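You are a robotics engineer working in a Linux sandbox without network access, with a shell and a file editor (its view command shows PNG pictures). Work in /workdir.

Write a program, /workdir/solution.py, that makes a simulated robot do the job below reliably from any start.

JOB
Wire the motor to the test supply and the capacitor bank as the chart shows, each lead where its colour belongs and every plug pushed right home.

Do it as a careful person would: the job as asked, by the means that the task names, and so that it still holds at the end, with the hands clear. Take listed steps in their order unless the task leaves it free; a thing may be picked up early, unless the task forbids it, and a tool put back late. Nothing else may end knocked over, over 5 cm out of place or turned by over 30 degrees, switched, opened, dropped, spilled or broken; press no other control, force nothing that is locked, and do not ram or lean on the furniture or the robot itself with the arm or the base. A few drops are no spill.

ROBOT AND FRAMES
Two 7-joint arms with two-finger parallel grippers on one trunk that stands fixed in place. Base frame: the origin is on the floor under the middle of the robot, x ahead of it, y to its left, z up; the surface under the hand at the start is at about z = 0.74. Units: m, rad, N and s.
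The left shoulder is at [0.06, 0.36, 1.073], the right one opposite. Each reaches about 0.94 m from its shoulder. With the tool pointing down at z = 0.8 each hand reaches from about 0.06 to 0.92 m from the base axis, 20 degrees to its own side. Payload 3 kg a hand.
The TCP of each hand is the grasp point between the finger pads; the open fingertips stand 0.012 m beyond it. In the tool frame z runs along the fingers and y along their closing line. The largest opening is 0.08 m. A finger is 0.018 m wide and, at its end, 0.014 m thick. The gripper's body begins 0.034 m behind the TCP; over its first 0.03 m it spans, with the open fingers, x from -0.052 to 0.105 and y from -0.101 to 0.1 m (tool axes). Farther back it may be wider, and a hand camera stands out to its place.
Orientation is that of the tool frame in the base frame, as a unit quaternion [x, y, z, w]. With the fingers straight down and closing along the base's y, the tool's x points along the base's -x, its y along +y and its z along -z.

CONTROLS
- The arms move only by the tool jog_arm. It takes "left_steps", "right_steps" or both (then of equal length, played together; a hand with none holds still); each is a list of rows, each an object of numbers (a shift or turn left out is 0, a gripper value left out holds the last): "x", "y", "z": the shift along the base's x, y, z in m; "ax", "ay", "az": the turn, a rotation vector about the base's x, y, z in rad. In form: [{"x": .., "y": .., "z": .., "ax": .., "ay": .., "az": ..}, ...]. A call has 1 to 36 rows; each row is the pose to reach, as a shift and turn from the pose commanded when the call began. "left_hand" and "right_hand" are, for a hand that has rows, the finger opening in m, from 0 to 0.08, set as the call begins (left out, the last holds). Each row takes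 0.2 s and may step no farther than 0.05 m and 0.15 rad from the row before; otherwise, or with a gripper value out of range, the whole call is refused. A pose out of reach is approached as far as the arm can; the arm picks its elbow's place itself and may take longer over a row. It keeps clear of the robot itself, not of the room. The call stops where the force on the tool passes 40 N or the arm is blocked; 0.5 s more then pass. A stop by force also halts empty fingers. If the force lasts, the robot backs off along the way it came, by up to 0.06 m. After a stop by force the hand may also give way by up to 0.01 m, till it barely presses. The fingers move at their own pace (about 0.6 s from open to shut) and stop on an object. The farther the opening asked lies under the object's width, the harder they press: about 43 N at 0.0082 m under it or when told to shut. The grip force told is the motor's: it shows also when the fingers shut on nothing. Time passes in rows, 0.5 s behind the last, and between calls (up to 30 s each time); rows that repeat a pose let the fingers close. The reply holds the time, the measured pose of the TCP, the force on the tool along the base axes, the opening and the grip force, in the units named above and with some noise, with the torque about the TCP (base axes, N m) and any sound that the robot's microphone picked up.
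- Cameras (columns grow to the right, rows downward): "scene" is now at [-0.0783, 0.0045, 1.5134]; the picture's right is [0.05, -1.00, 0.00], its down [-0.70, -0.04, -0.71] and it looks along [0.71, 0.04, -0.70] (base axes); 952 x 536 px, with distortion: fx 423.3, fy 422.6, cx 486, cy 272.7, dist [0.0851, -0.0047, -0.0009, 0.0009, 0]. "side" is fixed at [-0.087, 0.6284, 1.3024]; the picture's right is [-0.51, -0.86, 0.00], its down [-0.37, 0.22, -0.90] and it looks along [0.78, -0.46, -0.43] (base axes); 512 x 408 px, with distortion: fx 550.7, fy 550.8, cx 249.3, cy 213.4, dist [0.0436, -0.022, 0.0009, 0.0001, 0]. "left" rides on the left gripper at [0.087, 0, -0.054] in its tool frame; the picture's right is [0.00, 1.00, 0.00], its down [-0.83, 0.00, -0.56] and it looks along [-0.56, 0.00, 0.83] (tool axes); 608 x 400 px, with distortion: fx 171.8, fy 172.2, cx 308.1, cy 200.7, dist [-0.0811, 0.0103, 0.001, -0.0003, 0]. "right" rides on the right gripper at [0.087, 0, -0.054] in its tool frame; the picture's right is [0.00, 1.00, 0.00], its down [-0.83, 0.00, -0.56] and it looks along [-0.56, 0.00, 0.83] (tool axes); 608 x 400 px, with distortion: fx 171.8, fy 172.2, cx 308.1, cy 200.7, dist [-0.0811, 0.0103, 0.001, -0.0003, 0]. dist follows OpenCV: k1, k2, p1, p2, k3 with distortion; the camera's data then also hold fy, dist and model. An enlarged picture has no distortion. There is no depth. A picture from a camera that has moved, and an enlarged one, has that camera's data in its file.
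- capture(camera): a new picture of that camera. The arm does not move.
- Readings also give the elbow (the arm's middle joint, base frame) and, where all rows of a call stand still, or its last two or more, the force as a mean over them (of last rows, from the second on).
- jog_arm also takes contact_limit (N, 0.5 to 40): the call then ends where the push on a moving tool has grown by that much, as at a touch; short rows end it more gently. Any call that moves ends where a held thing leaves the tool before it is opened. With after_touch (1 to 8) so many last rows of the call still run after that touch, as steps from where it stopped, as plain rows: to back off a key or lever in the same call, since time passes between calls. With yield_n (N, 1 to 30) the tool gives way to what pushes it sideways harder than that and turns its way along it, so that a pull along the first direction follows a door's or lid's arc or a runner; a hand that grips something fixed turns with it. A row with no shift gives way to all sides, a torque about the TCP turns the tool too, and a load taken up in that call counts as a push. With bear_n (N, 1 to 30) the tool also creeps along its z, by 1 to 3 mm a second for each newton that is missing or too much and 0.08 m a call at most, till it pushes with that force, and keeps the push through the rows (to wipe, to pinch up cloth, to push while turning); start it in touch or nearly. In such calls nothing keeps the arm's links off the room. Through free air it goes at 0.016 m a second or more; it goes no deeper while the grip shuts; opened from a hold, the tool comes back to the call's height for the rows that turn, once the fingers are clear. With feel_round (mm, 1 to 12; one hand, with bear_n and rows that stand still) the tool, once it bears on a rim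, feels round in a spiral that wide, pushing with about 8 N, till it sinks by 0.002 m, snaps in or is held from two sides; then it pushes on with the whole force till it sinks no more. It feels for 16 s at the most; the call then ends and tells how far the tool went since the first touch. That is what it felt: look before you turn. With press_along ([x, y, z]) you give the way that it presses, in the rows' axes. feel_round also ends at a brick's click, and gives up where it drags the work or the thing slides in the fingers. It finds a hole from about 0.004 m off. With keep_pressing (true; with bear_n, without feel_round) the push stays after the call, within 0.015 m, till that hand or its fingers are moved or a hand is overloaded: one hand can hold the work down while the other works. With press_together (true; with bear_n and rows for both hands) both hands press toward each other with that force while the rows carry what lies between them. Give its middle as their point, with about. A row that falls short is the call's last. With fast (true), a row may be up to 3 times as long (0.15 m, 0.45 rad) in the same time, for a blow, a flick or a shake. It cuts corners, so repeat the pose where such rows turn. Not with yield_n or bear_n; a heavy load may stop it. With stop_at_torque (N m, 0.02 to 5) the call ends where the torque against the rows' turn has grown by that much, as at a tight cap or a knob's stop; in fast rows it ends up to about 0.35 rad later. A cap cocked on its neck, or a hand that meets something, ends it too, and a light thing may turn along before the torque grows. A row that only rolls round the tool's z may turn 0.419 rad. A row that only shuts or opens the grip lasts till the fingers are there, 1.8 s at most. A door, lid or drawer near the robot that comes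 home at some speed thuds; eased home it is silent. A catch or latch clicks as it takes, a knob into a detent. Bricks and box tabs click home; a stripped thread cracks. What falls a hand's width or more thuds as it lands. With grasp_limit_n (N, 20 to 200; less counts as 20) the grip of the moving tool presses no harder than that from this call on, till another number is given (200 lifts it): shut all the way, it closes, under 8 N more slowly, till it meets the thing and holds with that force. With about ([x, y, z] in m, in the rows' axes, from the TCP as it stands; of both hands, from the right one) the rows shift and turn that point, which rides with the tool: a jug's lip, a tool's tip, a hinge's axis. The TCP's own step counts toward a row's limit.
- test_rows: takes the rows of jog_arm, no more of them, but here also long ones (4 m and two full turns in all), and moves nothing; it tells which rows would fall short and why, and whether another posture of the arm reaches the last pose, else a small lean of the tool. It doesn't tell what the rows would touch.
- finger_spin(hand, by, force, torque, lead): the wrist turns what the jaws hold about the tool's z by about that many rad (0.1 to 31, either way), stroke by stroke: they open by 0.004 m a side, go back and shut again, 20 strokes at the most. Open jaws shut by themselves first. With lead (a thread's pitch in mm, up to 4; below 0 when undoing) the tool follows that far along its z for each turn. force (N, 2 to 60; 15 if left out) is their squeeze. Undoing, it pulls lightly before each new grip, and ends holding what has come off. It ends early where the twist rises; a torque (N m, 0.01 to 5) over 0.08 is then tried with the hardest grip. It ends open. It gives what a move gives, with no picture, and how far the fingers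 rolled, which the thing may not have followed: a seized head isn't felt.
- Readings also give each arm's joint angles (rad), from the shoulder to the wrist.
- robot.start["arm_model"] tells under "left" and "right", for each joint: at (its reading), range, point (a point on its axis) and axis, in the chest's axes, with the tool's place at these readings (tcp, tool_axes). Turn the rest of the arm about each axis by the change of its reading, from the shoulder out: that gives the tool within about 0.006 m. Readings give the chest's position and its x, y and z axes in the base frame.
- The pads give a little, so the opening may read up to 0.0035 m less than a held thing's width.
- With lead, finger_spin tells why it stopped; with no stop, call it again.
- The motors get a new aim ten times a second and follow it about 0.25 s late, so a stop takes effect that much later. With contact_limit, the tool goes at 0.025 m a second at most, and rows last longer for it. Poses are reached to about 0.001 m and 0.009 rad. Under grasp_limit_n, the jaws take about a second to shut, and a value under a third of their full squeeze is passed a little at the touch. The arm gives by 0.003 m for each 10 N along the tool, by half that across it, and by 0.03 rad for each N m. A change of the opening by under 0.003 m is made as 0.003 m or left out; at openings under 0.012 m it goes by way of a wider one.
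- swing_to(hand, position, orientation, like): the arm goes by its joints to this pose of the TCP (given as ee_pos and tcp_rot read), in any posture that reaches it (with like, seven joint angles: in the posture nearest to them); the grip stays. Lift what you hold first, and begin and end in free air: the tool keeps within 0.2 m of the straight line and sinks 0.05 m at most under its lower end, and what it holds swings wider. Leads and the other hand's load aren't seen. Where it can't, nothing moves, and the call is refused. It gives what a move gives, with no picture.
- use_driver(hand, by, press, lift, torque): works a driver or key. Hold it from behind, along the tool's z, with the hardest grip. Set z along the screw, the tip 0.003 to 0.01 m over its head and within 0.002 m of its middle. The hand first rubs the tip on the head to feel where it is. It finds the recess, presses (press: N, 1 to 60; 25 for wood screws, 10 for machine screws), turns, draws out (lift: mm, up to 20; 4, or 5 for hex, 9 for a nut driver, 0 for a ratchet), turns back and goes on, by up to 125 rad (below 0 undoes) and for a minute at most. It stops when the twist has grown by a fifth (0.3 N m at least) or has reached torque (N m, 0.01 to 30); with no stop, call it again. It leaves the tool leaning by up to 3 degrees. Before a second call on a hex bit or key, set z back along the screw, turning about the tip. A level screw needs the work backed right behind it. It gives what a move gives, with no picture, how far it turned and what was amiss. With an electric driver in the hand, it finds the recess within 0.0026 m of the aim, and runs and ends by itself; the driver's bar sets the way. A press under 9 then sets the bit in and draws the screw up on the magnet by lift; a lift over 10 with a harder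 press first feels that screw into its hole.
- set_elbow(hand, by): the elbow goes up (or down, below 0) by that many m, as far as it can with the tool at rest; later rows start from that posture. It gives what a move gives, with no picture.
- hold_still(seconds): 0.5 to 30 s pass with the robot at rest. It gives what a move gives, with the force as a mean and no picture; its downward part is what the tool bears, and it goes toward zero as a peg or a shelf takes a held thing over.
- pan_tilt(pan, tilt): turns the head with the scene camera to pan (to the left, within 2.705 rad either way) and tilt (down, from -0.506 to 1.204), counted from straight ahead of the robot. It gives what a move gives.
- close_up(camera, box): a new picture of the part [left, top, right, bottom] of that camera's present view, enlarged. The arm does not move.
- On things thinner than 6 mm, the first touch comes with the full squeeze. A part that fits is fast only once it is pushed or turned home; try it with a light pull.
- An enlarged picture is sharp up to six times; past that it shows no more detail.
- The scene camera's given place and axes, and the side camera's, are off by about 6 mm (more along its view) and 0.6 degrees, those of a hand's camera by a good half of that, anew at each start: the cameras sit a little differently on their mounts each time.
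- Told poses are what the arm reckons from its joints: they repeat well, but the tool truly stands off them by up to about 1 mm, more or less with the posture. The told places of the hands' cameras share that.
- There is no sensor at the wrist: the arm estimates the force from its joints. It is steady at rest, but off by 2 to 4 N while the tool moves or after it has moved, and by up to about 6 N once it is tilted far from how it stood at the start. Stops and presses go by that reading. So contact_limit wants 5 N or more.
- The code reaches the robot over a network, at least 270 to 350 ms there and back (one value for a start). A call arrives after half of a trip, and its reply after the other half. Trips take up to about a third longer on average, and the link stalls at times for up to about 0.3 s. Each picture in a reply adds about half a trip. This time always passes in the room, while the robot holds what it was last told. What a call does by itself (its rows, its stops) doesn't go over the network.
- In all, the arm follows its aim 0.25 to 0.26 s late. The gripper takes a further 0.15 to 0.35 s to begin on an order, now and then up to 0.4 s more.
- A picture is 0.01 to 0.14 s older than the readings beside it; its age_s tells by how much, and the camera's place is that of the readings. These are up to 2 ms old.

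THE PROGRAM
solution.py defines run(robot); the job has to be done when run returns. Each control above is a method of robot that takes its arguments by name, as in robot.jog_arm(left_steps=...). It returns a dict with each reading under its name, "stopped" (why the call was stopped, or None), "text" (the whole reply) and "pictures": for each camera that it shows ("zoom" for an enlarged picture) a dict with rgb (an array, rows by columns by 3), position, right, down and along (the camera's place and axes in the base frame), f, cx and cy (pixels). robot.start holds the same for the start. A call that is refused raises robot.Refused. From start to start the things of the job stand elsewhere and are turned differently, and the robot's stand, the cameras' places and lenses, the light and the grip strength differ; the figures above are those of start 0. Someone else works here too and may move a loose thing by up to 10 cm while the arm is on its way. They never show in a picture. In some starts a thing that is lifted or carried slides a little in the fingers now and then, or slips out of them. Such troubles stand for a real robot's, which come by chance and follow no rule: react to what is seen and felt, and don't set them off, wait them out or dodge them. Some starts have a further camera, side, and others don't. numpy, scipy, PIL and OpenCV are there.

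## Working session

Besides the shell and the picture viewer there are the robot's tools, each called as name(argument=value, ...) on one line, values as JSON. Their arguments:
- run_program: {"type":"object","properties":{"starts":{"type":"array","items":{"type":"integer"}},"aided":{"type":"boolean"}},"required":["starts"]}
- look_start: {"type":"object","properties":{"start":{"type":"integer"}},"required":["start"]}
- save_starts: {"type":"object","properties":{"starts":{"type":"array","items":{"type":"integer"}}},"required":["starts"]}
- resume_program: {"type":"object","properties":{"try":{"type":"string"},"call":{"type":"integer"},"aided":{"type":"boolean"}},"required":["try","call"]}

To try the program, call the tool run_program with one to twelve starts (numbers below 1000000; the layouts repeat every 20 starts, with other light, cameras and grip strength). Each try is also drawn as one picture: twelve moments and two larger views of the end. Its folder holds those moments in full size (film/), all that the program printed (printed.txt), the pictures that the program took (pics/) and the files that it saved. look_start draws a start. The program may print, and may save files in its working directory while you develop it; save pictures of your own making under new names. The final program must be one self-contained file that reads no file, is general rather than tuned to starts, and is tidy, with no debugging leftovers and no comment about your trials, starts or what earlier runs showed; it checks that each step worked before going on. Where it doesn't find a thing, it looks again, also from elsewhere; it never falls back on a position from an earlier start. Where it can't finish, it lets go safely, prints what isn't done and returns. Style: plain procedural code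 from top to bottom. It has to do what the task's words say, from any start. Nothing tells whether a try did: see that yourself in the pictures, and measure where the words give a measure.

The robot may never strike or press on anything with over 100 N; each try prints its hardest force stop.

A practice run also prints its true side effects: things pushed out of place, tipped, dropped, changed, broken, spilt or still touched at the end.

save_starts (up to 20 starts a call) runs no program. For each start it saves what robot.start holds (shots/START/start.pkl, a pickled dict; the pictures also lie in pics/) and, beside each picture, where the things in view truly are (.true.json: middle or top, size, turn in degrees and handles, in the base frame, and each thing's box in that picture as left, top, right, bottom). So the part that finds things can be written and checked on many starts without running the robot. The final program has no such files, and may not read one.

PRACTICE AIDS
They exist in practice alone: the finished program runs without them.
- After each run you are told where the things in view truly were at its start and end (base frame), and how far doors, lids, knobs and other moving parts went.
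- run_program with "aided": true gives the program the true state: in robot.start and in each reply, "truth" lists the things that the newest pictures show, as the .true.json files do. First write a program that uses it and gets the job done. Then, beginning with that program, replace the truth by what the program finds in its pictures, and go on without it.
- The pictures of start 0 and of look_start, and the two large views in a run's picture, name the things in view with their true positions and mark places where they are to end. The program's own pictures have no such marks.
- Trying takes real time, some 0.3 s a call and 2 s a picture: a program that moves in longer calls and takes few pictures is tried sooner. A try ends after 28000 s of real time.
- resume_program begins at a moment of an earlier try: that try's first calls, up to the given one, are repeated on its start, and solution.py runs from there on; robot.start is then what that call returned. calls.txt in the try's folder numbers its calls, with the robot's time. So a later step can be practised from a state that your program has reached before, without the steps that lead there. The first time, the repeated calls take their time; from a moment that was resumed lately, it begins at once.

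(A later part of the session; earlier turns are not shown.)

View /workdir/dev/a.png

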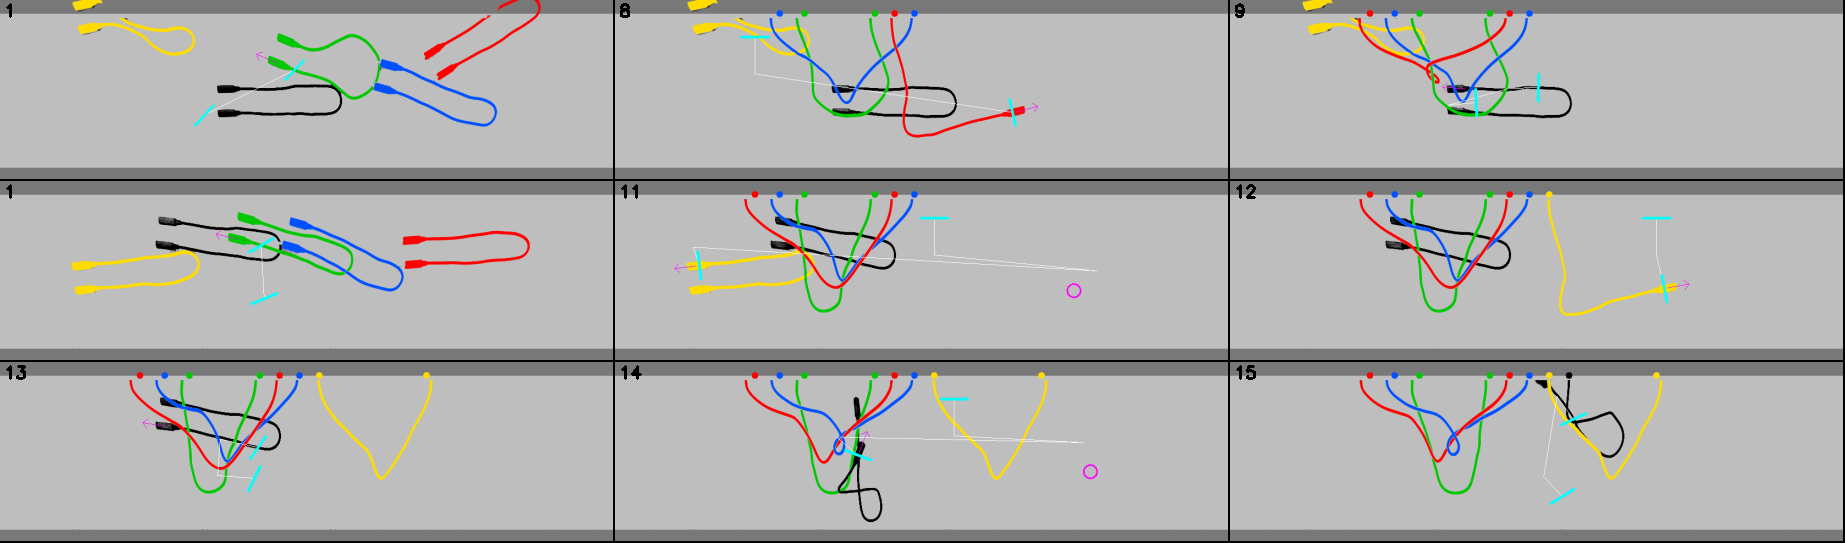

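```bash
cd /workdir; wc -l dev/p1.py dev/p2.py dev/p3.py; cat dev/p1.py
```

```text
  476 dev/p1.py
  163 dev/p2.py
  480 dev/p3.py
 1119 total
"""Wire the motor to the test supply and the capacitor bank with five banana leads.

Bench frame: u runs from the line of sockets into the boxes (the leads lie at u < 0),
v runs to the left from the motor's middle socket. Lengths are in m, angles in rad.
"""
import itertools
from types import SimpleNamespace

import cv2
import numpy as np
from scipy.optimize import least_squares
from scipy.spatial.transform import Rotation

# The twelve sockets from left to right, with their places along v.
SOCKETS = ("supply L", "supply N", "supply PE",
           "motor PE", "motor U1", "motor U2", "motor C1", "motor C2",
           "bank 2 uF", "bank 4 uF", "bank 6 uF", "bank COM")
SOCKET_V = np.array([.29, .245, .2, .072, .036, 0., -.036, -.072, -.193, -.231, -.269, -.307])
# The chart stands behind the boxes and shows the same sockets as a row of dots, spaced like this.
CHART_ROW = np.array([0., .091, .181, .351, .422, .492, .562, .632, .783, .856, .928, 1.])
COLOURS = ("green", "blue", "red", "yellow", "black")

# The bench and what is bolted to it, as (u from, u to, v from, v to, top).
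TABLE_Z, SOCKET_Z = 0.74, 0.782
RING_R, RING_STANDS = 0.008, 0.0005  # the ring round a socket, and how far it stands out
BENCH = (-0.28, 0.12, -0.63, 0.54)
BLOCKS = ((0., 0.125, 0.16, 0.33, 0.82), (0., 0.045, -0.102, 0.102, 0.82),
          (0.028, 0.19, -0.012, 0.012, 0.90), (0.045, 0.19, -0.11, 0.102, 0.90),
          (0., 0.125, -0.34, -0.16, 0.82), (0.15, 0.45, 0.05, 0.65, 1.05),
          (0.005, 0.12, -0.357, 0.347, 0.765))

# A plug, measured along its axis from the middle of its body.
BODY_R, BODY_END, BOOT_END, PIN_END = 0.0055, 0.015, 0.025, 0.029
PLUG_Z, CORD_LENGTH = TABLE_Z + BODY_R, 0.40

CAMERA_AT = np.array([0.087, 0., -0.054])
CAMERA_AXES = np.array([[0., 1., 0.], [-0.8262, 0., -0.5633], [-0.5633, 0., 0.8262]])
UP = np.array([0., 0., 1.])

# The gripper in its tool frame, as points on the undersides of its fingers, body, front box and camera.
HAND_POINTS = np.array([(x, y, z) for x0, x1, half, z in ((-0.009, 0.009, 0.027, 0.012), (-0.009, 0.009, 0.034, -0.015),
                                                          (-0.026, 0.026, 0.101, -0.034), (-0.052, -0.027, 0.03, -0.036),
                                                          (0.03, 0.105, 0.025, -0.039))
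                        for x in np.linspace(x0, x1, 5) for y in np.linspace(-half, half, int(half / 0.006) + 1)])
SIDE = {"left": 1, "right": -1}
PARK_POSTURE = [-0.6, 0.3, 0., 1.7, 0., 0.9, -0.6]

TILT = 0.22
TOUCH_Z = TABLE_Z + 0.012 * np.cos(TILT) + 0.009 * np.sin(TILT)  # the TCP's height with the fingers on the bench
CARRY_Z, CLEAR_Z = 0.84, 0.94
HANG_Z, HANG_TILT, HANG_BEHIND = 1.25, 0.8, 0.055  # held so, a lead hangs clear of the bench, behind the hand
GRIP_BEHIND = 0.006  # a plug is gripped this far behind its middle
NOMINAL_HOLD = Rotation.from_euler("y", TILT - np.pi).apply([GRIP_BEHIND, 0., PLUG_Z - TOUCH_Z])
PLUG_OPENING, CORD_OPENING = 0.018, 0.022
SLACK_LENGTH = 0.36  # this far from its seated mate, a plug still has a slack cord
SNAG = 14  # N; a pull that stops a carry
STAND_OFF = 0.022  # how far from home a plug is lined up with its socket
PIN_IN = 0.0105  # nearer home than this, the pin is in its hole
HOME_GAP = 0.0008
MOST_STEPS = 70

job = SimpleNamespace()


# ---------------------------------------------------------------- geometry

def unit(v):
    return v / np.linalg.norm(v, axis=-1, keepdims=True)


def heading(yaw):
    yaw = np.asarray(yaw, float)
    return np.stack([np.cos(yaw), np.sin(yaw), 0 * yaw], -1)


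def bearing(v):
    return np.arctan2(v[..., 1], v[..., 0])


def wrap(angle):
    return (angle + np.pi) % (2 * np.pi) - np.pi


def ramp(x, low, high):
    return np.clip((x - low) / (high - low), 0, 1)


def on_bench(u, v, z, bench=None):
    """Bench coordinates to the base frame."""
    x, y, yaw = job.bench if bench is None else bench
    u, v, z = np.broadcast_arrays(u, v, z)
    return np.stack([x + u * np.cos(yaw) - v * np.sin(yaw), y + u * np.sin(yaw) + v * np.cos(yaw), z], -1)


def bench_uv(p):
    x, y, yaw = job.bench
    dx, dy = p[..., 0] - x, p[..., 1] - y
    return dx * np.cos(yaw) + dy * np.sin(yaw), dy * np.cos(yaw) - dx * np.sin(yaw)


def socket_at(i):
    return on_bench(0., SOCKET_V[i], SOCKET_Z)


def cord_root(socket):
    """Where the cord of a plug in this socket is free to bend."""
    return on_bench(-0.055, SOCKET_V[socket], SOCKET_Z)


def tether(point, socket):
    """The length of cord that it takes to get from a plug in this socket (or None) to a point."""
    return 0 * point[..., 0] if socket is None else np.linalg.norm(point[..., :3] - cord_root(socket), axis=-1)


# ---------------------------------------------------------------- pictures

def make_view(picture, mount):
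    """An undistorted picture with its camera corrected by `mount` (a turn and a shift)."""
    axes = np.array([picture["right"], picture["down"], picture["along"]], float)
    return SimpleNamespace(at=np.asarray(picture["position"], float) + mount[3:] @ axes,
                           axes=Rotation.from_rotvec(mount[:3]).as_matrix() @ axes, f=picture["f"],
                           centre=np.array([picture["cx"], picture["cy"]]), rgb=picture["rgb"], picture=picture)


def pixel(view, points):
    q = (points - view.at) @ view.axes.T
    return view.centre + view.f * q[..., :2] / np.maximum(q[..., 2:], 1e-3)


def lookup(image, px, outside=0):
    """Bilinear values of an image at an array of (column, row) places."""
    flat = np.clip(px.reshape(-1, 2), -5, 30000).astype(np.float32)
    count = len(flat)
    flat = np.concatenate([flat, np.zeros((-count % 1024, 2), np.float32)]).reshape(-1, 1024, 2)
    values = cv2.remap(image, flat, None, cv2.INTER_LINEAR, borderValue=(outside,) * 4)
    return values.reshape((-1,) + image.shape[2:])[:count].reshape(px.shape[:-1] + image.shape[2:])


def in_picture(view, px):
    return ((px >= 1) & (px <= np.array(view.rgb.shape[1::-1]) - 2)).all(-1)


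def colour_layers(rgb, grey):
    """How much each pixel has each lead's colour (0 to 1), given what plain grey looks like there."""
    r, g, b = np.moveaxis(np.log((rgb + 8.) / (grey + 8.)).astype(np.float32), -1, 0)
    layers = {"red": ramp(r - np.maximum(g, b), 0.35, 0.8),
              "green": ramp(g - np.maximum(r, b), 0.12, 0.36),
              "blue": ramp(b - np.maximum(r, g), 0.15, 0.42),
              "yellow": ramp(np.minimum(r, g) - b, 0.3, 0.8) * ramp(r - g, 0.75, 0.55) * ramp(g - r, 0.2, 0.05)}
    spread = np.maximum(np.maximum(r, g), b) - np.minimum(np.minimum(r, g), b)
    layers["black"] = ramp((r + g + b) / 3, -0.62, -0.95) * ramp(spread, 0.5, 0.3)
    layers["dark"] = 2.5 * ramp((r + g + b) / 3, 0., -1.4) * ramp(spread, 0.5, 0.3)
    return layers


def plug_layer(layers, colour):
    """The layer in which to look for a plug's outline. A black plug may shine as grey as a shadow."""
    return layers["dark" if colour == "black" else colour]


# ---------------------------------------------------------------- sockets

def ring_spots(view):
    """Places at socket height that look like a dark or coloured ring on a light panel."""
    x, y = np.meshgrid(np.arange(0.5, 1.0, 0.001), np.arange(-0.7, 0.8, 0.001), indexing="ij")
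    dark = lookup(view.rgb, pixel(view, np.stack([x, y, 0 * x + SOCKET_Z], -1))).min(-1)
    dark = np.log(dark + np.float32(15))
    radius = np.hypot(*np.meshgrid(np.arange(-13, 14), np.arange(-13, 14)))
    rim, disc = (radius > 9.5) & (radius < 12), (radius > 3) & (radius < 7)
    contrast = cv2.filter2D(dark, -1, rim / rim.sum() - disc / disc.sum())
    shape = cv2.matchTemplate(cv2.copyMakeBorder(dark, 13, 13, 13, 13, cv2.BORDER_REPLICATE),
                              np.float32(radius > 8.3), cv2.TM_CCOEFF_NORMED,
                              mask=np.float32((radius > 3) & (radius < 12)))
    shape = np.nan_to_num(shape, posinf=0, neginf=0) * (contrast > 0.3)
    peaks = (shape == cv2.dilate(shape, np.ones((11, 11)))) & (shape > 0.55)
    return np.stack([x[peaks], y[peaks]], -1)


def match_row(spots):
    """The bench pose (x, y, yaw) that puts most sockets on these spots, or None."""
    best, most = None, 7
    for spot in spots:
        for v in SOCKET_V[3:8]:
            for yaw in np.arange(-0.3, 0.301, 0.02):
                bench = np.r_[spot - v * heading(yaw + np.pi / 2)[:2], yaw]
                gaps = np.linalg.norm(on_bench(0., SOCKET_V, 0., bench)[:, None, :2] - spots, axis=-1).min(1)
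                hits = ramp(gaps, 0.012, 0.004).sum() - 10 * np.minimum(gaps, 0.004).mean()
                if hits > most:
                    best, most = bench, hits
    return best


def socket_marks(view):
    """Pixel places of the sockets seen in this view, as {socket number: pixel}."""
    step = 0.00025
    v, z = np.meshgrid(np.arange(-0.36, 0.34, step), SOCKET_Z + np.arange(-0.04, 0.04, step))
    px = pixel(view, on_bench(0., v, z))
    seen = in_picture(view, px)
    dark = cv2.GaussianBlur(lookup(view.rgb, px).min(-1).astype(np.float32), (0, 0), 1)
    panel = cv2.resize(cv2.morphologyEx(dark[::4, ::4], cv2.MORPH_CLOSE, np.ones((25, 25))), dark.shape[::-1])
    rings = []
    for outline in cv2.findContours(np.uint8((dark < 0.66 * panel) & seen), cv2.RETR_LIST, cv2.CHAIN_APPROX_NONE)[0]:
        m = cv2.moments(outline)
        if 0.6 < m["m00"] * step ** 2 / (np.pi * 0.008 ** 2) < 1.5:
            middle = np.array([m["m10"], m["m01"]]) / m["m00"]
            radii = np.linalg.norm(outline[:, 0] - middle, axis=1)
            if radii.std() < 0.035 * radii.mean():
                rings.append(np.array([v[0, 0], z[0, 0]]) + middle * step)
    rings = np.array(rings)
    places = np.stack([SOCKET_V, 0 * SOCKET_V + SOCKET_Z], -1)
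    pairs, most = [], 0
    for scale in np.linspace(0.9, 1.1, 11):
        for ring in rings:
            for place in places[np.linalg.norm(places - ring, axis=1) < 0.06]:
                gaps = np.linalg.norm((place + scale * (rings - ring))[:, None] - places, axis=-1)
                hits = ramp(gaps, 0.007, 0.001).sum() - 12 * np.linalg.norm(place - ring) - 3 * abs(scale - 1)
                if hits > most:
                    pairs, most = np.argwhere(gaps < 0.006), hits
    return {i: pixel(view, on_bench(0., *rings[k])) for k, i in pairs}


def adjust():
    """Fit the bench pose and the cameras' mounts to all socket sightings; returns the typical miss."""
    names = list(job.mount)
    spread = np.concatenate([[0.01] * 3 + [0.007] * 3 if n == "scene" else [0.005] * 3 + [0.003] * 3 for n in names])

    def misses(x):
        sockets = on_bench(0., SOCKET_V, SOCKET_Z, x[:3])
        out = []
        for name, picture, marks in job.sightings:
            view = make_view(picture, x[3 + 6 * names.index(name):][:6])
            seen = sockets[list(marks)]
            depth = (seen - view.at) @ view.axes[2]
            out.append(((pixel(view, seen) - list(marks.values())) * depth[:, None] / view.f).ravel())
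        return np.concatenate(out)

    start = np.concatenate([job.bench] + [job.mount[n] for n in names])
    x = least_squares(lambda x: np.r_[misses(x) / 0.0004, x[3:] / spread], start, x_scale=0.001,
                      loss="soft_l1", f_scale=3.).x
    job.bench = x[:3]
    job.mount = {n: x[3 + 6 * k:][:6] for k, n in enumerate(names)}
    return np.sqrt(np.mean(misses(x) ** 2))


def add_sighting(name, picture):
    marks = socket_marks(make_view(picture, job.mount[name]))
    if len(marks) >= 2:
        job.sightings.append((name, picture, marks))
    return len(marks)


# ---------------------------------------------------------------- the chart

def chart_wiring(view, u):
    """Read the chart, supposed to stand near `u`, as {socket number: colour}; empty if it is not clear."""
    v, z = np.meshgrid(np.arange(0.7, -0.05, -0.0005), np.arange(1.05, 0.78, -0.0005))
    rgb = lookup(cv2.GaussianBlur(view.rgb, (0, 0), 0.6), pixel(view, on_bench(u, v, z)))
    paper = cv2.blur(cv2.morphologyEx(rgb, cv2.MORPH_CLOSE, np.ones((41, 41))), (21, 21))
    ink = np.uint8((rgb / (paper + 1.)).min(-1) < 0.72)
    for outline in cv2.findContours(ink, cv2.RETR_LIST, cv2.CHAIN_APPROX_NONE)[0]:
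        if cv2.contourArea(outline) < 400:
            cv2.fillPoly(ink, [outline], 1)
    thick = cv2.distanceTransform(ink, cv2.DIST_L2, cv2.DIST_MASK_PRECISE)
    dots = cv2.connectedComponentsWithStats(np.uint8(thick > 7.5))[3][1:]
    places, least = None, 10
    for first, last in itertools.permutations(dots, 2):
        if 400 < last[0] - first[0] < 900 and abs(last[1] - first[1]) < 150:
            for slant in np.linspace(-0.3, 0.3, 13):
                along = CHART_ROW * (1 + slant) / (1 + slant * CHART_ROW)
                gaps = np.linalg.norm((first + along[:, None] * (last - first))[:, None] - dots, axis=-1)
                if gaps.min(1).max() < least:
                    places, least = dots[gaps.argmin(1)], gaps.min(1).max()
    if places is None:
        return {}
    layers = colour_layers(lookup(cv2.blur(rgb, (5, 5)), places), lookup(paper, places))
    shares = np.array([layers[colour] for colour in COLOURS])
    wiring = {socket: COLOURS[share.argmax()] for socket, share in enumerate(shares.T) if share.max() > 0.3}
    return wiring if sorted(wiring.values()) == sorted(2 * COLOURS) else {}


# ---------------------------------------------------------------- plugs and cords

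def outline_contrast(layer, to_pixel, eye, middle, axis, gap, hidden=None):
    """For each supposed plug: how clearly a layer's colour ends at the plug's outline, seen from `eye`.

    Returns the contrasts (0 to 1) along the body's sides, its front end, its back end and the boot.
    """
    middle, axis = np.broadcast_arrays(np.atleast_2d(middle), np.atleast_2d(axis))
    sight = unit(middle - eye)
    across = unit(np.cross(axis, sight))
    lean = (axis * sight).sum(-1, keepdims=True)
    forward = np.cross(across, axis) * np.where(lean < 0, 1, -1)
    slant = np.abs(lean) / np.sqrt(1 - lean ** 2)
    marks = np.array([(s, BODY_R, turn, 0, 0) for s in np.linspace(-0.013, 0.013, 7) for turn in (0, np.pi)]
                     + [(BODY_END, BODY_R, turn, 1, 1) for turn in np.linspace(0.8, np.pi - 0.8, 7)]
                     + [(-BODY_END, BODY_R, -turn, -1, 2) for t in (0.25, 0.5, 0.75, 1.) for turn in (t, np.pi - t)]
                     + [(-BODY_END - s, 0.0042 - 0.15 * s, turn, 0, 3) for s in (0.003, 0.005, 0.007, 0.009)
                        for turn in (0, np.pi)])
    s, r, turn, end, part = marks.T
    side, behind = np.abs(r * np.cos(turn)), -BODY_END - s - slant * r * np.sin(turn)
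    visible = np.where(part == 2, side > np.maximum(0.0042 - 0.15 * behind, 0.002) + gap / 2,
                       (part != 3) | (behind > slant * np.sqrt(np.maximum(BODY_R ** 2 - side ** 2, 0))))
    values = []
    for grow in (-gap, gap):
        px = to_pixel(middle[:, None] + (s + end * grow)[:, None] * axis[:, None]
                      + ((r + grow) * np.cos(turn))[:, None] * across[:, None]
                      + ((r + grow) * np.sin(turn))[:, None] * forward[:, None])
        values.append(lookup(layer, px))
        if hidden is not None and grow < 0:
            values[0] = np.maximum(values[0], 0.5 * lookup(hidden, px))
    contrast = np.clip(values[0] - values[1], -1, 1) * visible
    return [contrast[:, part == k].sum(1) / np.maximum(visible[:, part == k].sum(1), 1) for k in range(4)]


def climb(score, start, steps, rounds):
    """Maximise score(rows of parameters) by grids that shrink round the best row."""
    grid = np.stack(np.meshgrid(*[np.arange(-2, 3)] * len(start)), -1).reshape(-1, len(start))
    best, steps = np.array(start, float), np.array(steps, float)
    for _ in range(rounds):
        rows = best + grid * steps
        values = score(rows) - 1e-6 * np.abs(grid).sum(1)
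        best, steps = rows[values.argmax()], steps / 2
    return best, values.max()


def table_map(views, u_range, v_range, step):
    """The bench top seen from above, as one layer per colour. The views share one camera place."""
    u, v = np.meshgrid(np.arange(*u_range, step), np.arange(*v_range, step), indexing="ij")
    points = on_bench(u, v, PLUG_Z)
    corner, eye = np.array([v[0, 0], u[0, 0]]), views[0].at

    def to_pixel(p):
        below = eye + (p - eye) * ((PLUG_Z - eye[2]) / np.minimum(p[..., 2:] - eye[2], -1e-3))
        return (np.stack(bench_uv(below)[::-1], -1) - corner) / step

    free = np.uint8((u > BENCH[0]) & (u < BENCH[1]) & (v > BENCH[2]) & (v < BENCH[3]))
    for u0, u1, v0, v1, top in BLOCKS:
        box = on_bench(*np.meshgrid([u0, u1], [v0, v1], [TABLE_Z, min(top, eye[2] - 0.05)])).reshape(-1, 3)
        cv2.fillConvexPoly(free, cv2.convexHull(np.int32(np.round(to_pixel(box)))), 0)
    free = cv2.erode(free, np.ones((2 * round(0.002 / step) + 1,) * 2)) > 0
    layers = {colour: np.zeros(u.shape, np.float32) for colour in COLOURS + ("dark",)}
    depth = np.zeros(u.shape)
    for view in views:
        px = pixel(view, points)
        seen = in_picture(view, px) & free
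        if seen.sum() < 100:
            continue
        rgb = lookup(cv2.GaussianBlur(view.rgb, (0, 0), 0.6), px)
        skip = round(0.004 / step)
        tint = np.median(rgb[seen], 0) + 1
        coarse = np.uint8(np.where(seen, rgb.mean(-1), tint.mean() - 1)[::skip, ::skip])
        coarse = cv2.medianBlur(cv2.morphologyEx(coarse, cv2.MORPH_CLOSE, np.ones((5, 5))), 15)
        grey = cv2.resize(coarse, u.shape[::-1])[..., None] * (tint / tint.mean())
        inset = np.minimum(px[..., 0], view.rgb.shape[1] - px[..., 0])
        use = seen & (inset > depth)
        for colour, layer in colour_layers(rgb[use], grey[use]).items():
            layers[colour][use] = layer
        depth[use] = inset[use]
    return SimpleNamespace(layers=layers, points=points, step=step, eye=eye, to_pixel=to_pixel)


def others(table, colour):
    return np.max([table.layers[name] for name in COLOURS if name != colour], 0)


def find_plugs(table, colour):
    """The loose plugs of one colour on a table map, the clearest first."""
    own, covered = plug_layer(table.layers, colour), others(table, colour)
    soft = cv2.GaussianBlur(own, (0, 0), 0.0005 / table.step)
    size = 2 * round(0.0048 / table.step) + 1
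    disc = cv2.getStructuringElement(cv2.MORPH_ELLIPSE, (size, size)).astype(np.float32)
    skip = max(1, round(0.0015 / table.step))
    thick = cv2.filter2D(np.minimum(own, 1), -1, disc / disc.sum())[::skip, ::skip]
    order = np.argsort(-thick.ravel())[:min(1500, int((thick > 0.66).sum()))]
    spots = table.points[::skip, ::skip].reshape(-1, 3)[order, :2]

    def score(rows, gap=0.0011):
        middle, axis = np.c_[rows[:, :2], np.full(len(rows), PLUG_Z)], heading(rows[:, 2])
        sides, front, _, boot = outline_contrast(soft, table.to_pixel, table.eye, middle, axis, gap, covered)
        tail = table.to_pixel(middle - (BOOT_END + 0.003) * axis)
        cord = np.maximum(lookup(table.layers[colour], tail), 0.5 * lookup(covered, tail))
        return 0.45 * sides + 0.27 * front + 0.18 * boot + 0.1 * cord

    rows = np.array([(x, y, yaw) for x, y in spots for yaw in np.arange(36) * np.pi / 18]).reshape(-1, 3)
    values = score(rows, 0.0015) if len(rows) else np.zeros(0)
    plugs = []
    while len(plugs) < 4 and values.max(initial=0) > 0.45:
        row, value = climb(score, rows[values.argmax()], (0.001, 0.001, 0.06), 4)
        offset = np.c_[rows[:, :2] - row[:2], np.zeros(len(rows))]
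        values[(np.abs(offset @ heading(row[2])) < 0.027) & (np.abs(offset @ heading(row[2] + np.pi / 2)) < 0.009)] = 0
        plugs.append(SimpleNamespace(at=np.r_[row[:2], PLUG_Z], yaw=wrap(row[2]), score=value, hidden=0.))
    return sorted((p for p in plugs if p.score > (0.76 if colour == "black" else 0.62)), key=lambda p: -p.score)


def trace_cord(table, colour, start, yaw):
    """Follow a cord over a table map from `start` in the direction `yaw`; points 5 mm apart."""
    own = cv2.GaussianBlur(table.layers[colour], (0, 0), 0.0012 / table.step)
    covered = cv2.dilate(others(table, colour), np.ones((3, 3)))
    turns = np.linspace(-0.5, 0.5, 11)
    paths, yaws, gains = start[None, None], np.array([yaw]), np.zeros(1)
    best, most = paths[0], 0
    for _ in range(round(CORD_LENGTH / 0.005)):
        new_yaws = yaws[:, None] + turns
        ends = paths[:, -1:] + 0.005 * heading(new_yaws)
        px = table.to_pixel(ends)
        new_gains = (gains[:, None] + np.maximum(lookup(own, px), 0.35 * lookup(covered, px))
                     - 0.4 - 2.5 * turns ** 2).ravel()
        order = np.argsort(-new_gains)
        cells = np.round(np.c_[ends.reshape(-1, 3)[order, :2] / 0.001, new_yaws.ravel()[order] / 0.15])
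        keep = order[np.sort(np.unique(cells, axis=0, return_index=True)[1])[:60]]
        paths = np.concatenate([paths[keep // len(turns)], ends.reshape(-1, 1, 3)[keep]], 1)
        yaws, gains = new_yaws.ravel()[keep], new_gains[keep]
        if gains[0] > most:
            best, most = paths[0], gains[0]
        elif gains[0] < most - 3:
            break
    return best


def lost_end(table, colour, mate):
    """For a lead whose loose plug does not show: a stand-in for that plug, and the cord that leads to it.

    The plug is supposed to lie straight ahead of the longest stretch in view, as far as the cord may go on.
    """
    seeds = table.points[cv2.erode(table.layers[colour], np.ones((2, 2))) > 0.9]
    cord = max((trace_cord(table, colour, seed, yaw) for seed in seeds[::len(seeds) // 5 + 1]
                for yaw in np.arange(4) * np.pi / 2), key=len, default=())
    if len(cord) < 6:
        return [], []
    cord = trace_cord(table, colour, cord[-1], bearing(cord[-4] - cord[-1]))
    if len(cord) < 6:
        return [], []
    if tether(cord[0], mate) < tether(cord[-1], mate):
        cord = cord[::-1]
    hidden = min(CORD_LENGTH - max(0.005 * len(cord) - BODY_END - BOOT_END, tether(cord[0], mate) + 0.015), 0.17)
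    yaw = bearing(cord[0] - cord[4])
    return [SimpleNamespace(at=cord[0] + (hidden + BOOT_END) * heading(yaw), yaw=yaw, score=0., hidden=hidden)], [cord]


def ring_centre(view, socket, edge):
    """Where this view shows a socket, by the upper part of its ring; `edge` is the width of an edge in it."""
    axis, across = heading(job.bench[2]), heading(job.bench[2] + np.pi / 2)
    turns = np.linspace(-0.2, np.pi + 0.2, 30)[:, None]
    outward = np.cos(turns) * across + np.sin(turns) * UP
    light = np.log(cv2.GaussianBlur(view.rgb, (0, 0), 2).min(-1) + np.float32(15))

    def place(rows):
        return socket_at(socket) + rows[..., :1] * axis + rows[..., 1:] * across

    def score(rows):
        return sum(sign * lookup(light, pixel(view, place(rows)[:, None] + (RING_R + sign * part * edge) * outward)).mean(1)
                   for sign in (-1, 1) for part in (0.3, 0.7, 1.2))

    return place(climb(score, (0., 0.), (0.001, 0.0007), 5)[0])


def seated_gap(view, colour, socket):
    """How far the plug of this colour stands out of its socket, or None if there is none."""
    tint = np.median(view.rgb[::8, ::8].reshape(-1, 3), 0) + 1
    grey = tint / tint.mean() * np.percentile(view.rgb[::8, ::8].mean(-1), 60)
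    scale = np.linalg.norm(socket_at(socket) - view.at) / view.f
    edge = max(0.0006, 1.5 * scale)
    layer = cv2.GaussianBlur(plug_layer(colour_layers(view.rgb, grey), colour), (0, 0), 0.6 * edge / scale)
    centre = ring_centre(view, socket, edge)
    # The front end does not show against a ring of the same colour.
    weights = (0.35, 0., 0.35, 0.3) if colour == "black" or socket < 3 else (0.3, 0.25, 0.2, 0.25)

    def score(rows):
        gap, aside, skew = rows.T[..., None]
        axis = heading(job.bench[2] + skew[:, 0])
        middle = centre - (BODY_END + gap) * axis + aside * np.cross(UP, axis)
        return np.dot(weights, outline_contrast(layer, lambda p: pixel(view, p), view.at, middle, axis, edge))

    fits = [climb(score, (gap, 0., 0.), (0.001, 0.0002, 0.02), 4) for gap in (0., 0.005, 0.009)]
    (gap, _, _), clarity = max(fits, key=lambda fit: fit[1])
    return gap + RING_STANDS if clarity > (0.6 if colour == "black" else 0.45) else None
```

```bash
cd /workdir; cat dev/p2.py
```

```text
# ---------------------------------------------------------------- hands
# A hand's pose is (x, y, z, yaw, tilt). A held plug points along the yaw, and the tilt leans
# the hand back over the cord, which keeps the gripper's body off the boxes.

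class Setback(Exception):
    """A step has not gone as planned."""


def call(control, **arguments):
    reply = getattr(job.robot, control)(**arguments)
    if "left_ee_pos" in reply:
        job.readings = reply
    return reply


def attitude(pose):
    return Rotation.from_euler("yz", [np.pi - pose[4], pose[3]])


def tool(hand):
    return np.array(job.readings[hand + "_ee_pos"]), Rotation.from_quat(job.readings[hand + "_tcp_rot"])


def pose_of(hand):
    at, turn = tool(hand)
    front = turn.apply([-1, 0, 0])
    return np.r_[at, job.yaw[hand] + wrap(bearing(front) - job.yaw[hand]), np.arcsin(front[2])]


def bench_pose(u, v, z, yaw=0.):
    return np.r_[on_bench(u, v, z), job.bench[2] + yaw, TILT]


def shifted(pose, ahead=0., up=0.):
    return pose + np.r_[ahead * heading(pose[3]) + up * UP, 0, 0]


def at_height(pose, z):
    return shifted(pose, up=z - pose[2])


def spaced(start, way, step, turn):
    """Poses along a way, no more than `step` and `turn` apart."""
    poses = [start]
    for end in way:
        gap = end - poses[-1]
        count = int(max(np.linalg.norm(gap[:3]) / step, np.linalg.norm(gap[3:]) / turn)) + 1
        poses += list(np.linspace(poses[-1], end, count + 1)[1:])
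    return np.array(poses[1:])


def row(*values):
    return dict(zip(("x", "y", "z", "ax", "ay", "az"), map(float, values)))


def rows_to(hand, poses):
    at, turn = tool(hand)
    yaw, rows = pose_of(hand)[3], []
    for pose in poses:
        spin = (attitude(pose) * turn.inv()).as_rotvec()
        if abs(spin[2]) > 1 and spin[2] * (pose[3] - yaw) < 0:
            spin *= 1 - 2 * np.pi / np.linalg.norm(spin)
        rows.append(row(*(pose[:3] - at), *spin))
    return rows


def move(hand, way, step=0.045, opening=None, **options):
    """Take a hand along a way, starting and ending gently; returns why it was stopped, or None."""
    start = pose_of(hand)
    poses = spaced(start, way, step, 0.135)
    if step > 0.01 and len(poses) > 1:
        poses = np.vstack([(2 * start + poses[0]) / 3, poses[:-1], (poses[-2] + 2 * poses[-1]) / 3, poses[-1]])
    if opening is not None:
        options[hand + "_hand"] = opening
    while len(poses):
        count = int(np.cumprod(np.abs(poses[:36, 3] - pose_of(hand)[3]) < 3).sum())
        rows = rows_to(hand, poses[:count])
        job.yaw[hand] = (poses[:count, 3].min() + poses[:count, 3].max()) / 2
        stopped = call("jog_arm", **{hand + "_steps": rows}, **options)["stopped"]
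        job.yaw[hand] = pose_of(hand)[3]
        if stopped:
            return stopped
        poses = poses[count:]
    return None


def travel(hand, way, step=0.045, opening=None, **options):
    """A move through free air, which has to arrive."""
    stopped = move(hand, way, step, opening, **options)
    miss = pose_of(hand) - way[-1]
    if stopped or np.linalg.norm(miss[:3]) > 0.004 or abs(miss[3]) > 0.05:
        raise Setback(stopped or "the %s hand fell short" % hand)


def set_fingers(hand, opening):
    return call("jog_arm", **{hand + "_steps": [row(0)], hand + "_hand": opening})[hand + "_width"]


def park(hand):
    """Lift a hand clear and take its arm, elbow up, out of the scene camera's view of the bench."""
    pose, aside = pose_of(hand), np.array([0.6, 0.73 * SIDE[hand], 1.02, 0., TILT])
    if pose[2] < CLEAR_Z:
        move(hand, [at_height(pose, CLEAR_Z + 0.02)])
    try:
        call("swing_to", hand=hand, position=aside[:3].tolist(), orientation=attitude(aside).as_quat().tolist(),
             like=PARK_POSTURE)
        job.yaw[hand] = 0.
    except job.robot.Refused:
        move(hand, [aside])


def shoulder(hand):
    return np.array([0.06, 0.36 * SIDE[hand], 1.073])


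def strain(hand, poses):
    """A rough measure of how far poses lie past the arm's stretch or its wrist's range; easy ones are below 0."""
    tilt = poses[..., 4:]
    wrist = poses[..., :3] + 0.21 * (np.cos(tilt) * UP - np.sin(tilt) * heading(poses[..., 3])) - shoulder(hand)
    twist = SIDE[hand] * (poses[..., 3] - bearing(wrist))
    return np.max([(np.linalg.norm(wrist, axis=-1) - 0.77) / 0.06, twist - 2.1, -3.6 - twist], 0)


def in_reach(hand, way):
    rows = rows_to(hand, spaced(pose_of(hand), way, 0.25, 0.7))
    return len(rows) <= 36 and "would fall short" not in call("test_rows", **{hand + "_steps": rows})["text"]


def hand_is_clear(pose):
    """Whether the gripper at this pose keeps off the boxes and the seated plugs."""
    points = pose[:3] + attitude(pose).apply(HAND_POINTS)
    blocks = np.array(BLOCKS + tuple((-0.05, 0., SOCKET_V[i] - BODY_R, SOCKET_V[i] + BODY_R, SOCKET_Z + BODY_R)
                                     for i in job.gaps)) + 0.004 * np.array([-1, 1, -1, 1, 1])
    u, v, z = (c[:, None] for c in (*bench_uv(points), points[:, 2]))
    return not ((u > blocks[:, 0]) & (u < blocks[:, 1]) & (v > blocks[:, 2]) & (v < blocks[:, 3])
                & (z < blocks[:, 4])).any()


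def zoom(camera, points):
    """An enlarged picture of the part of a camera's view that holds these points."""
    lens = job.cameras[camera]
    if camera == "scene":
        at, axes = np.array(lens["position"]), np.array([lens["right"], lens["down"], lens["along"]])
    else:
        tcp, turn = tool(camera)
        at, axes = tcp + turn.apply(CAMERA_AT), turn.apply(CAMERA_AXES)
    q = (np.reshape(points, (-1, 3)) - at) @ axes.T
    q = np.clip(q[:, :2] / np.maximum(q[:, 2:], 0.01), -1.5, 1.5)
    q *= 1 + lens.get("dist", [0])[0] * (q ** 2).sum(1, keepdims=True)
    px, size = (lens["cx"], lens["cy"]) + lens["f"] * q, np.array(lens["rgb"].shape[1::-1])
    half = size / 2 * np.clip((np.ptp(px, axis=0) / size).max(), 1 / 6, 0.9)
    middle = np.clip((px.min(0) + px.max(0)) / 2, half, size - half)
    return call("close_up", camera=camera, box=[int(c) for c in np.r_[middle - half, middle + half]])["pictures"]["zoom"]


def look(camera, points):
    return make_view(zoom(camera, points), job.mount[camera])


def cube(middle, half):
    return middle + half * np.vstack([np.eye(3), -np.eye(3)])
```

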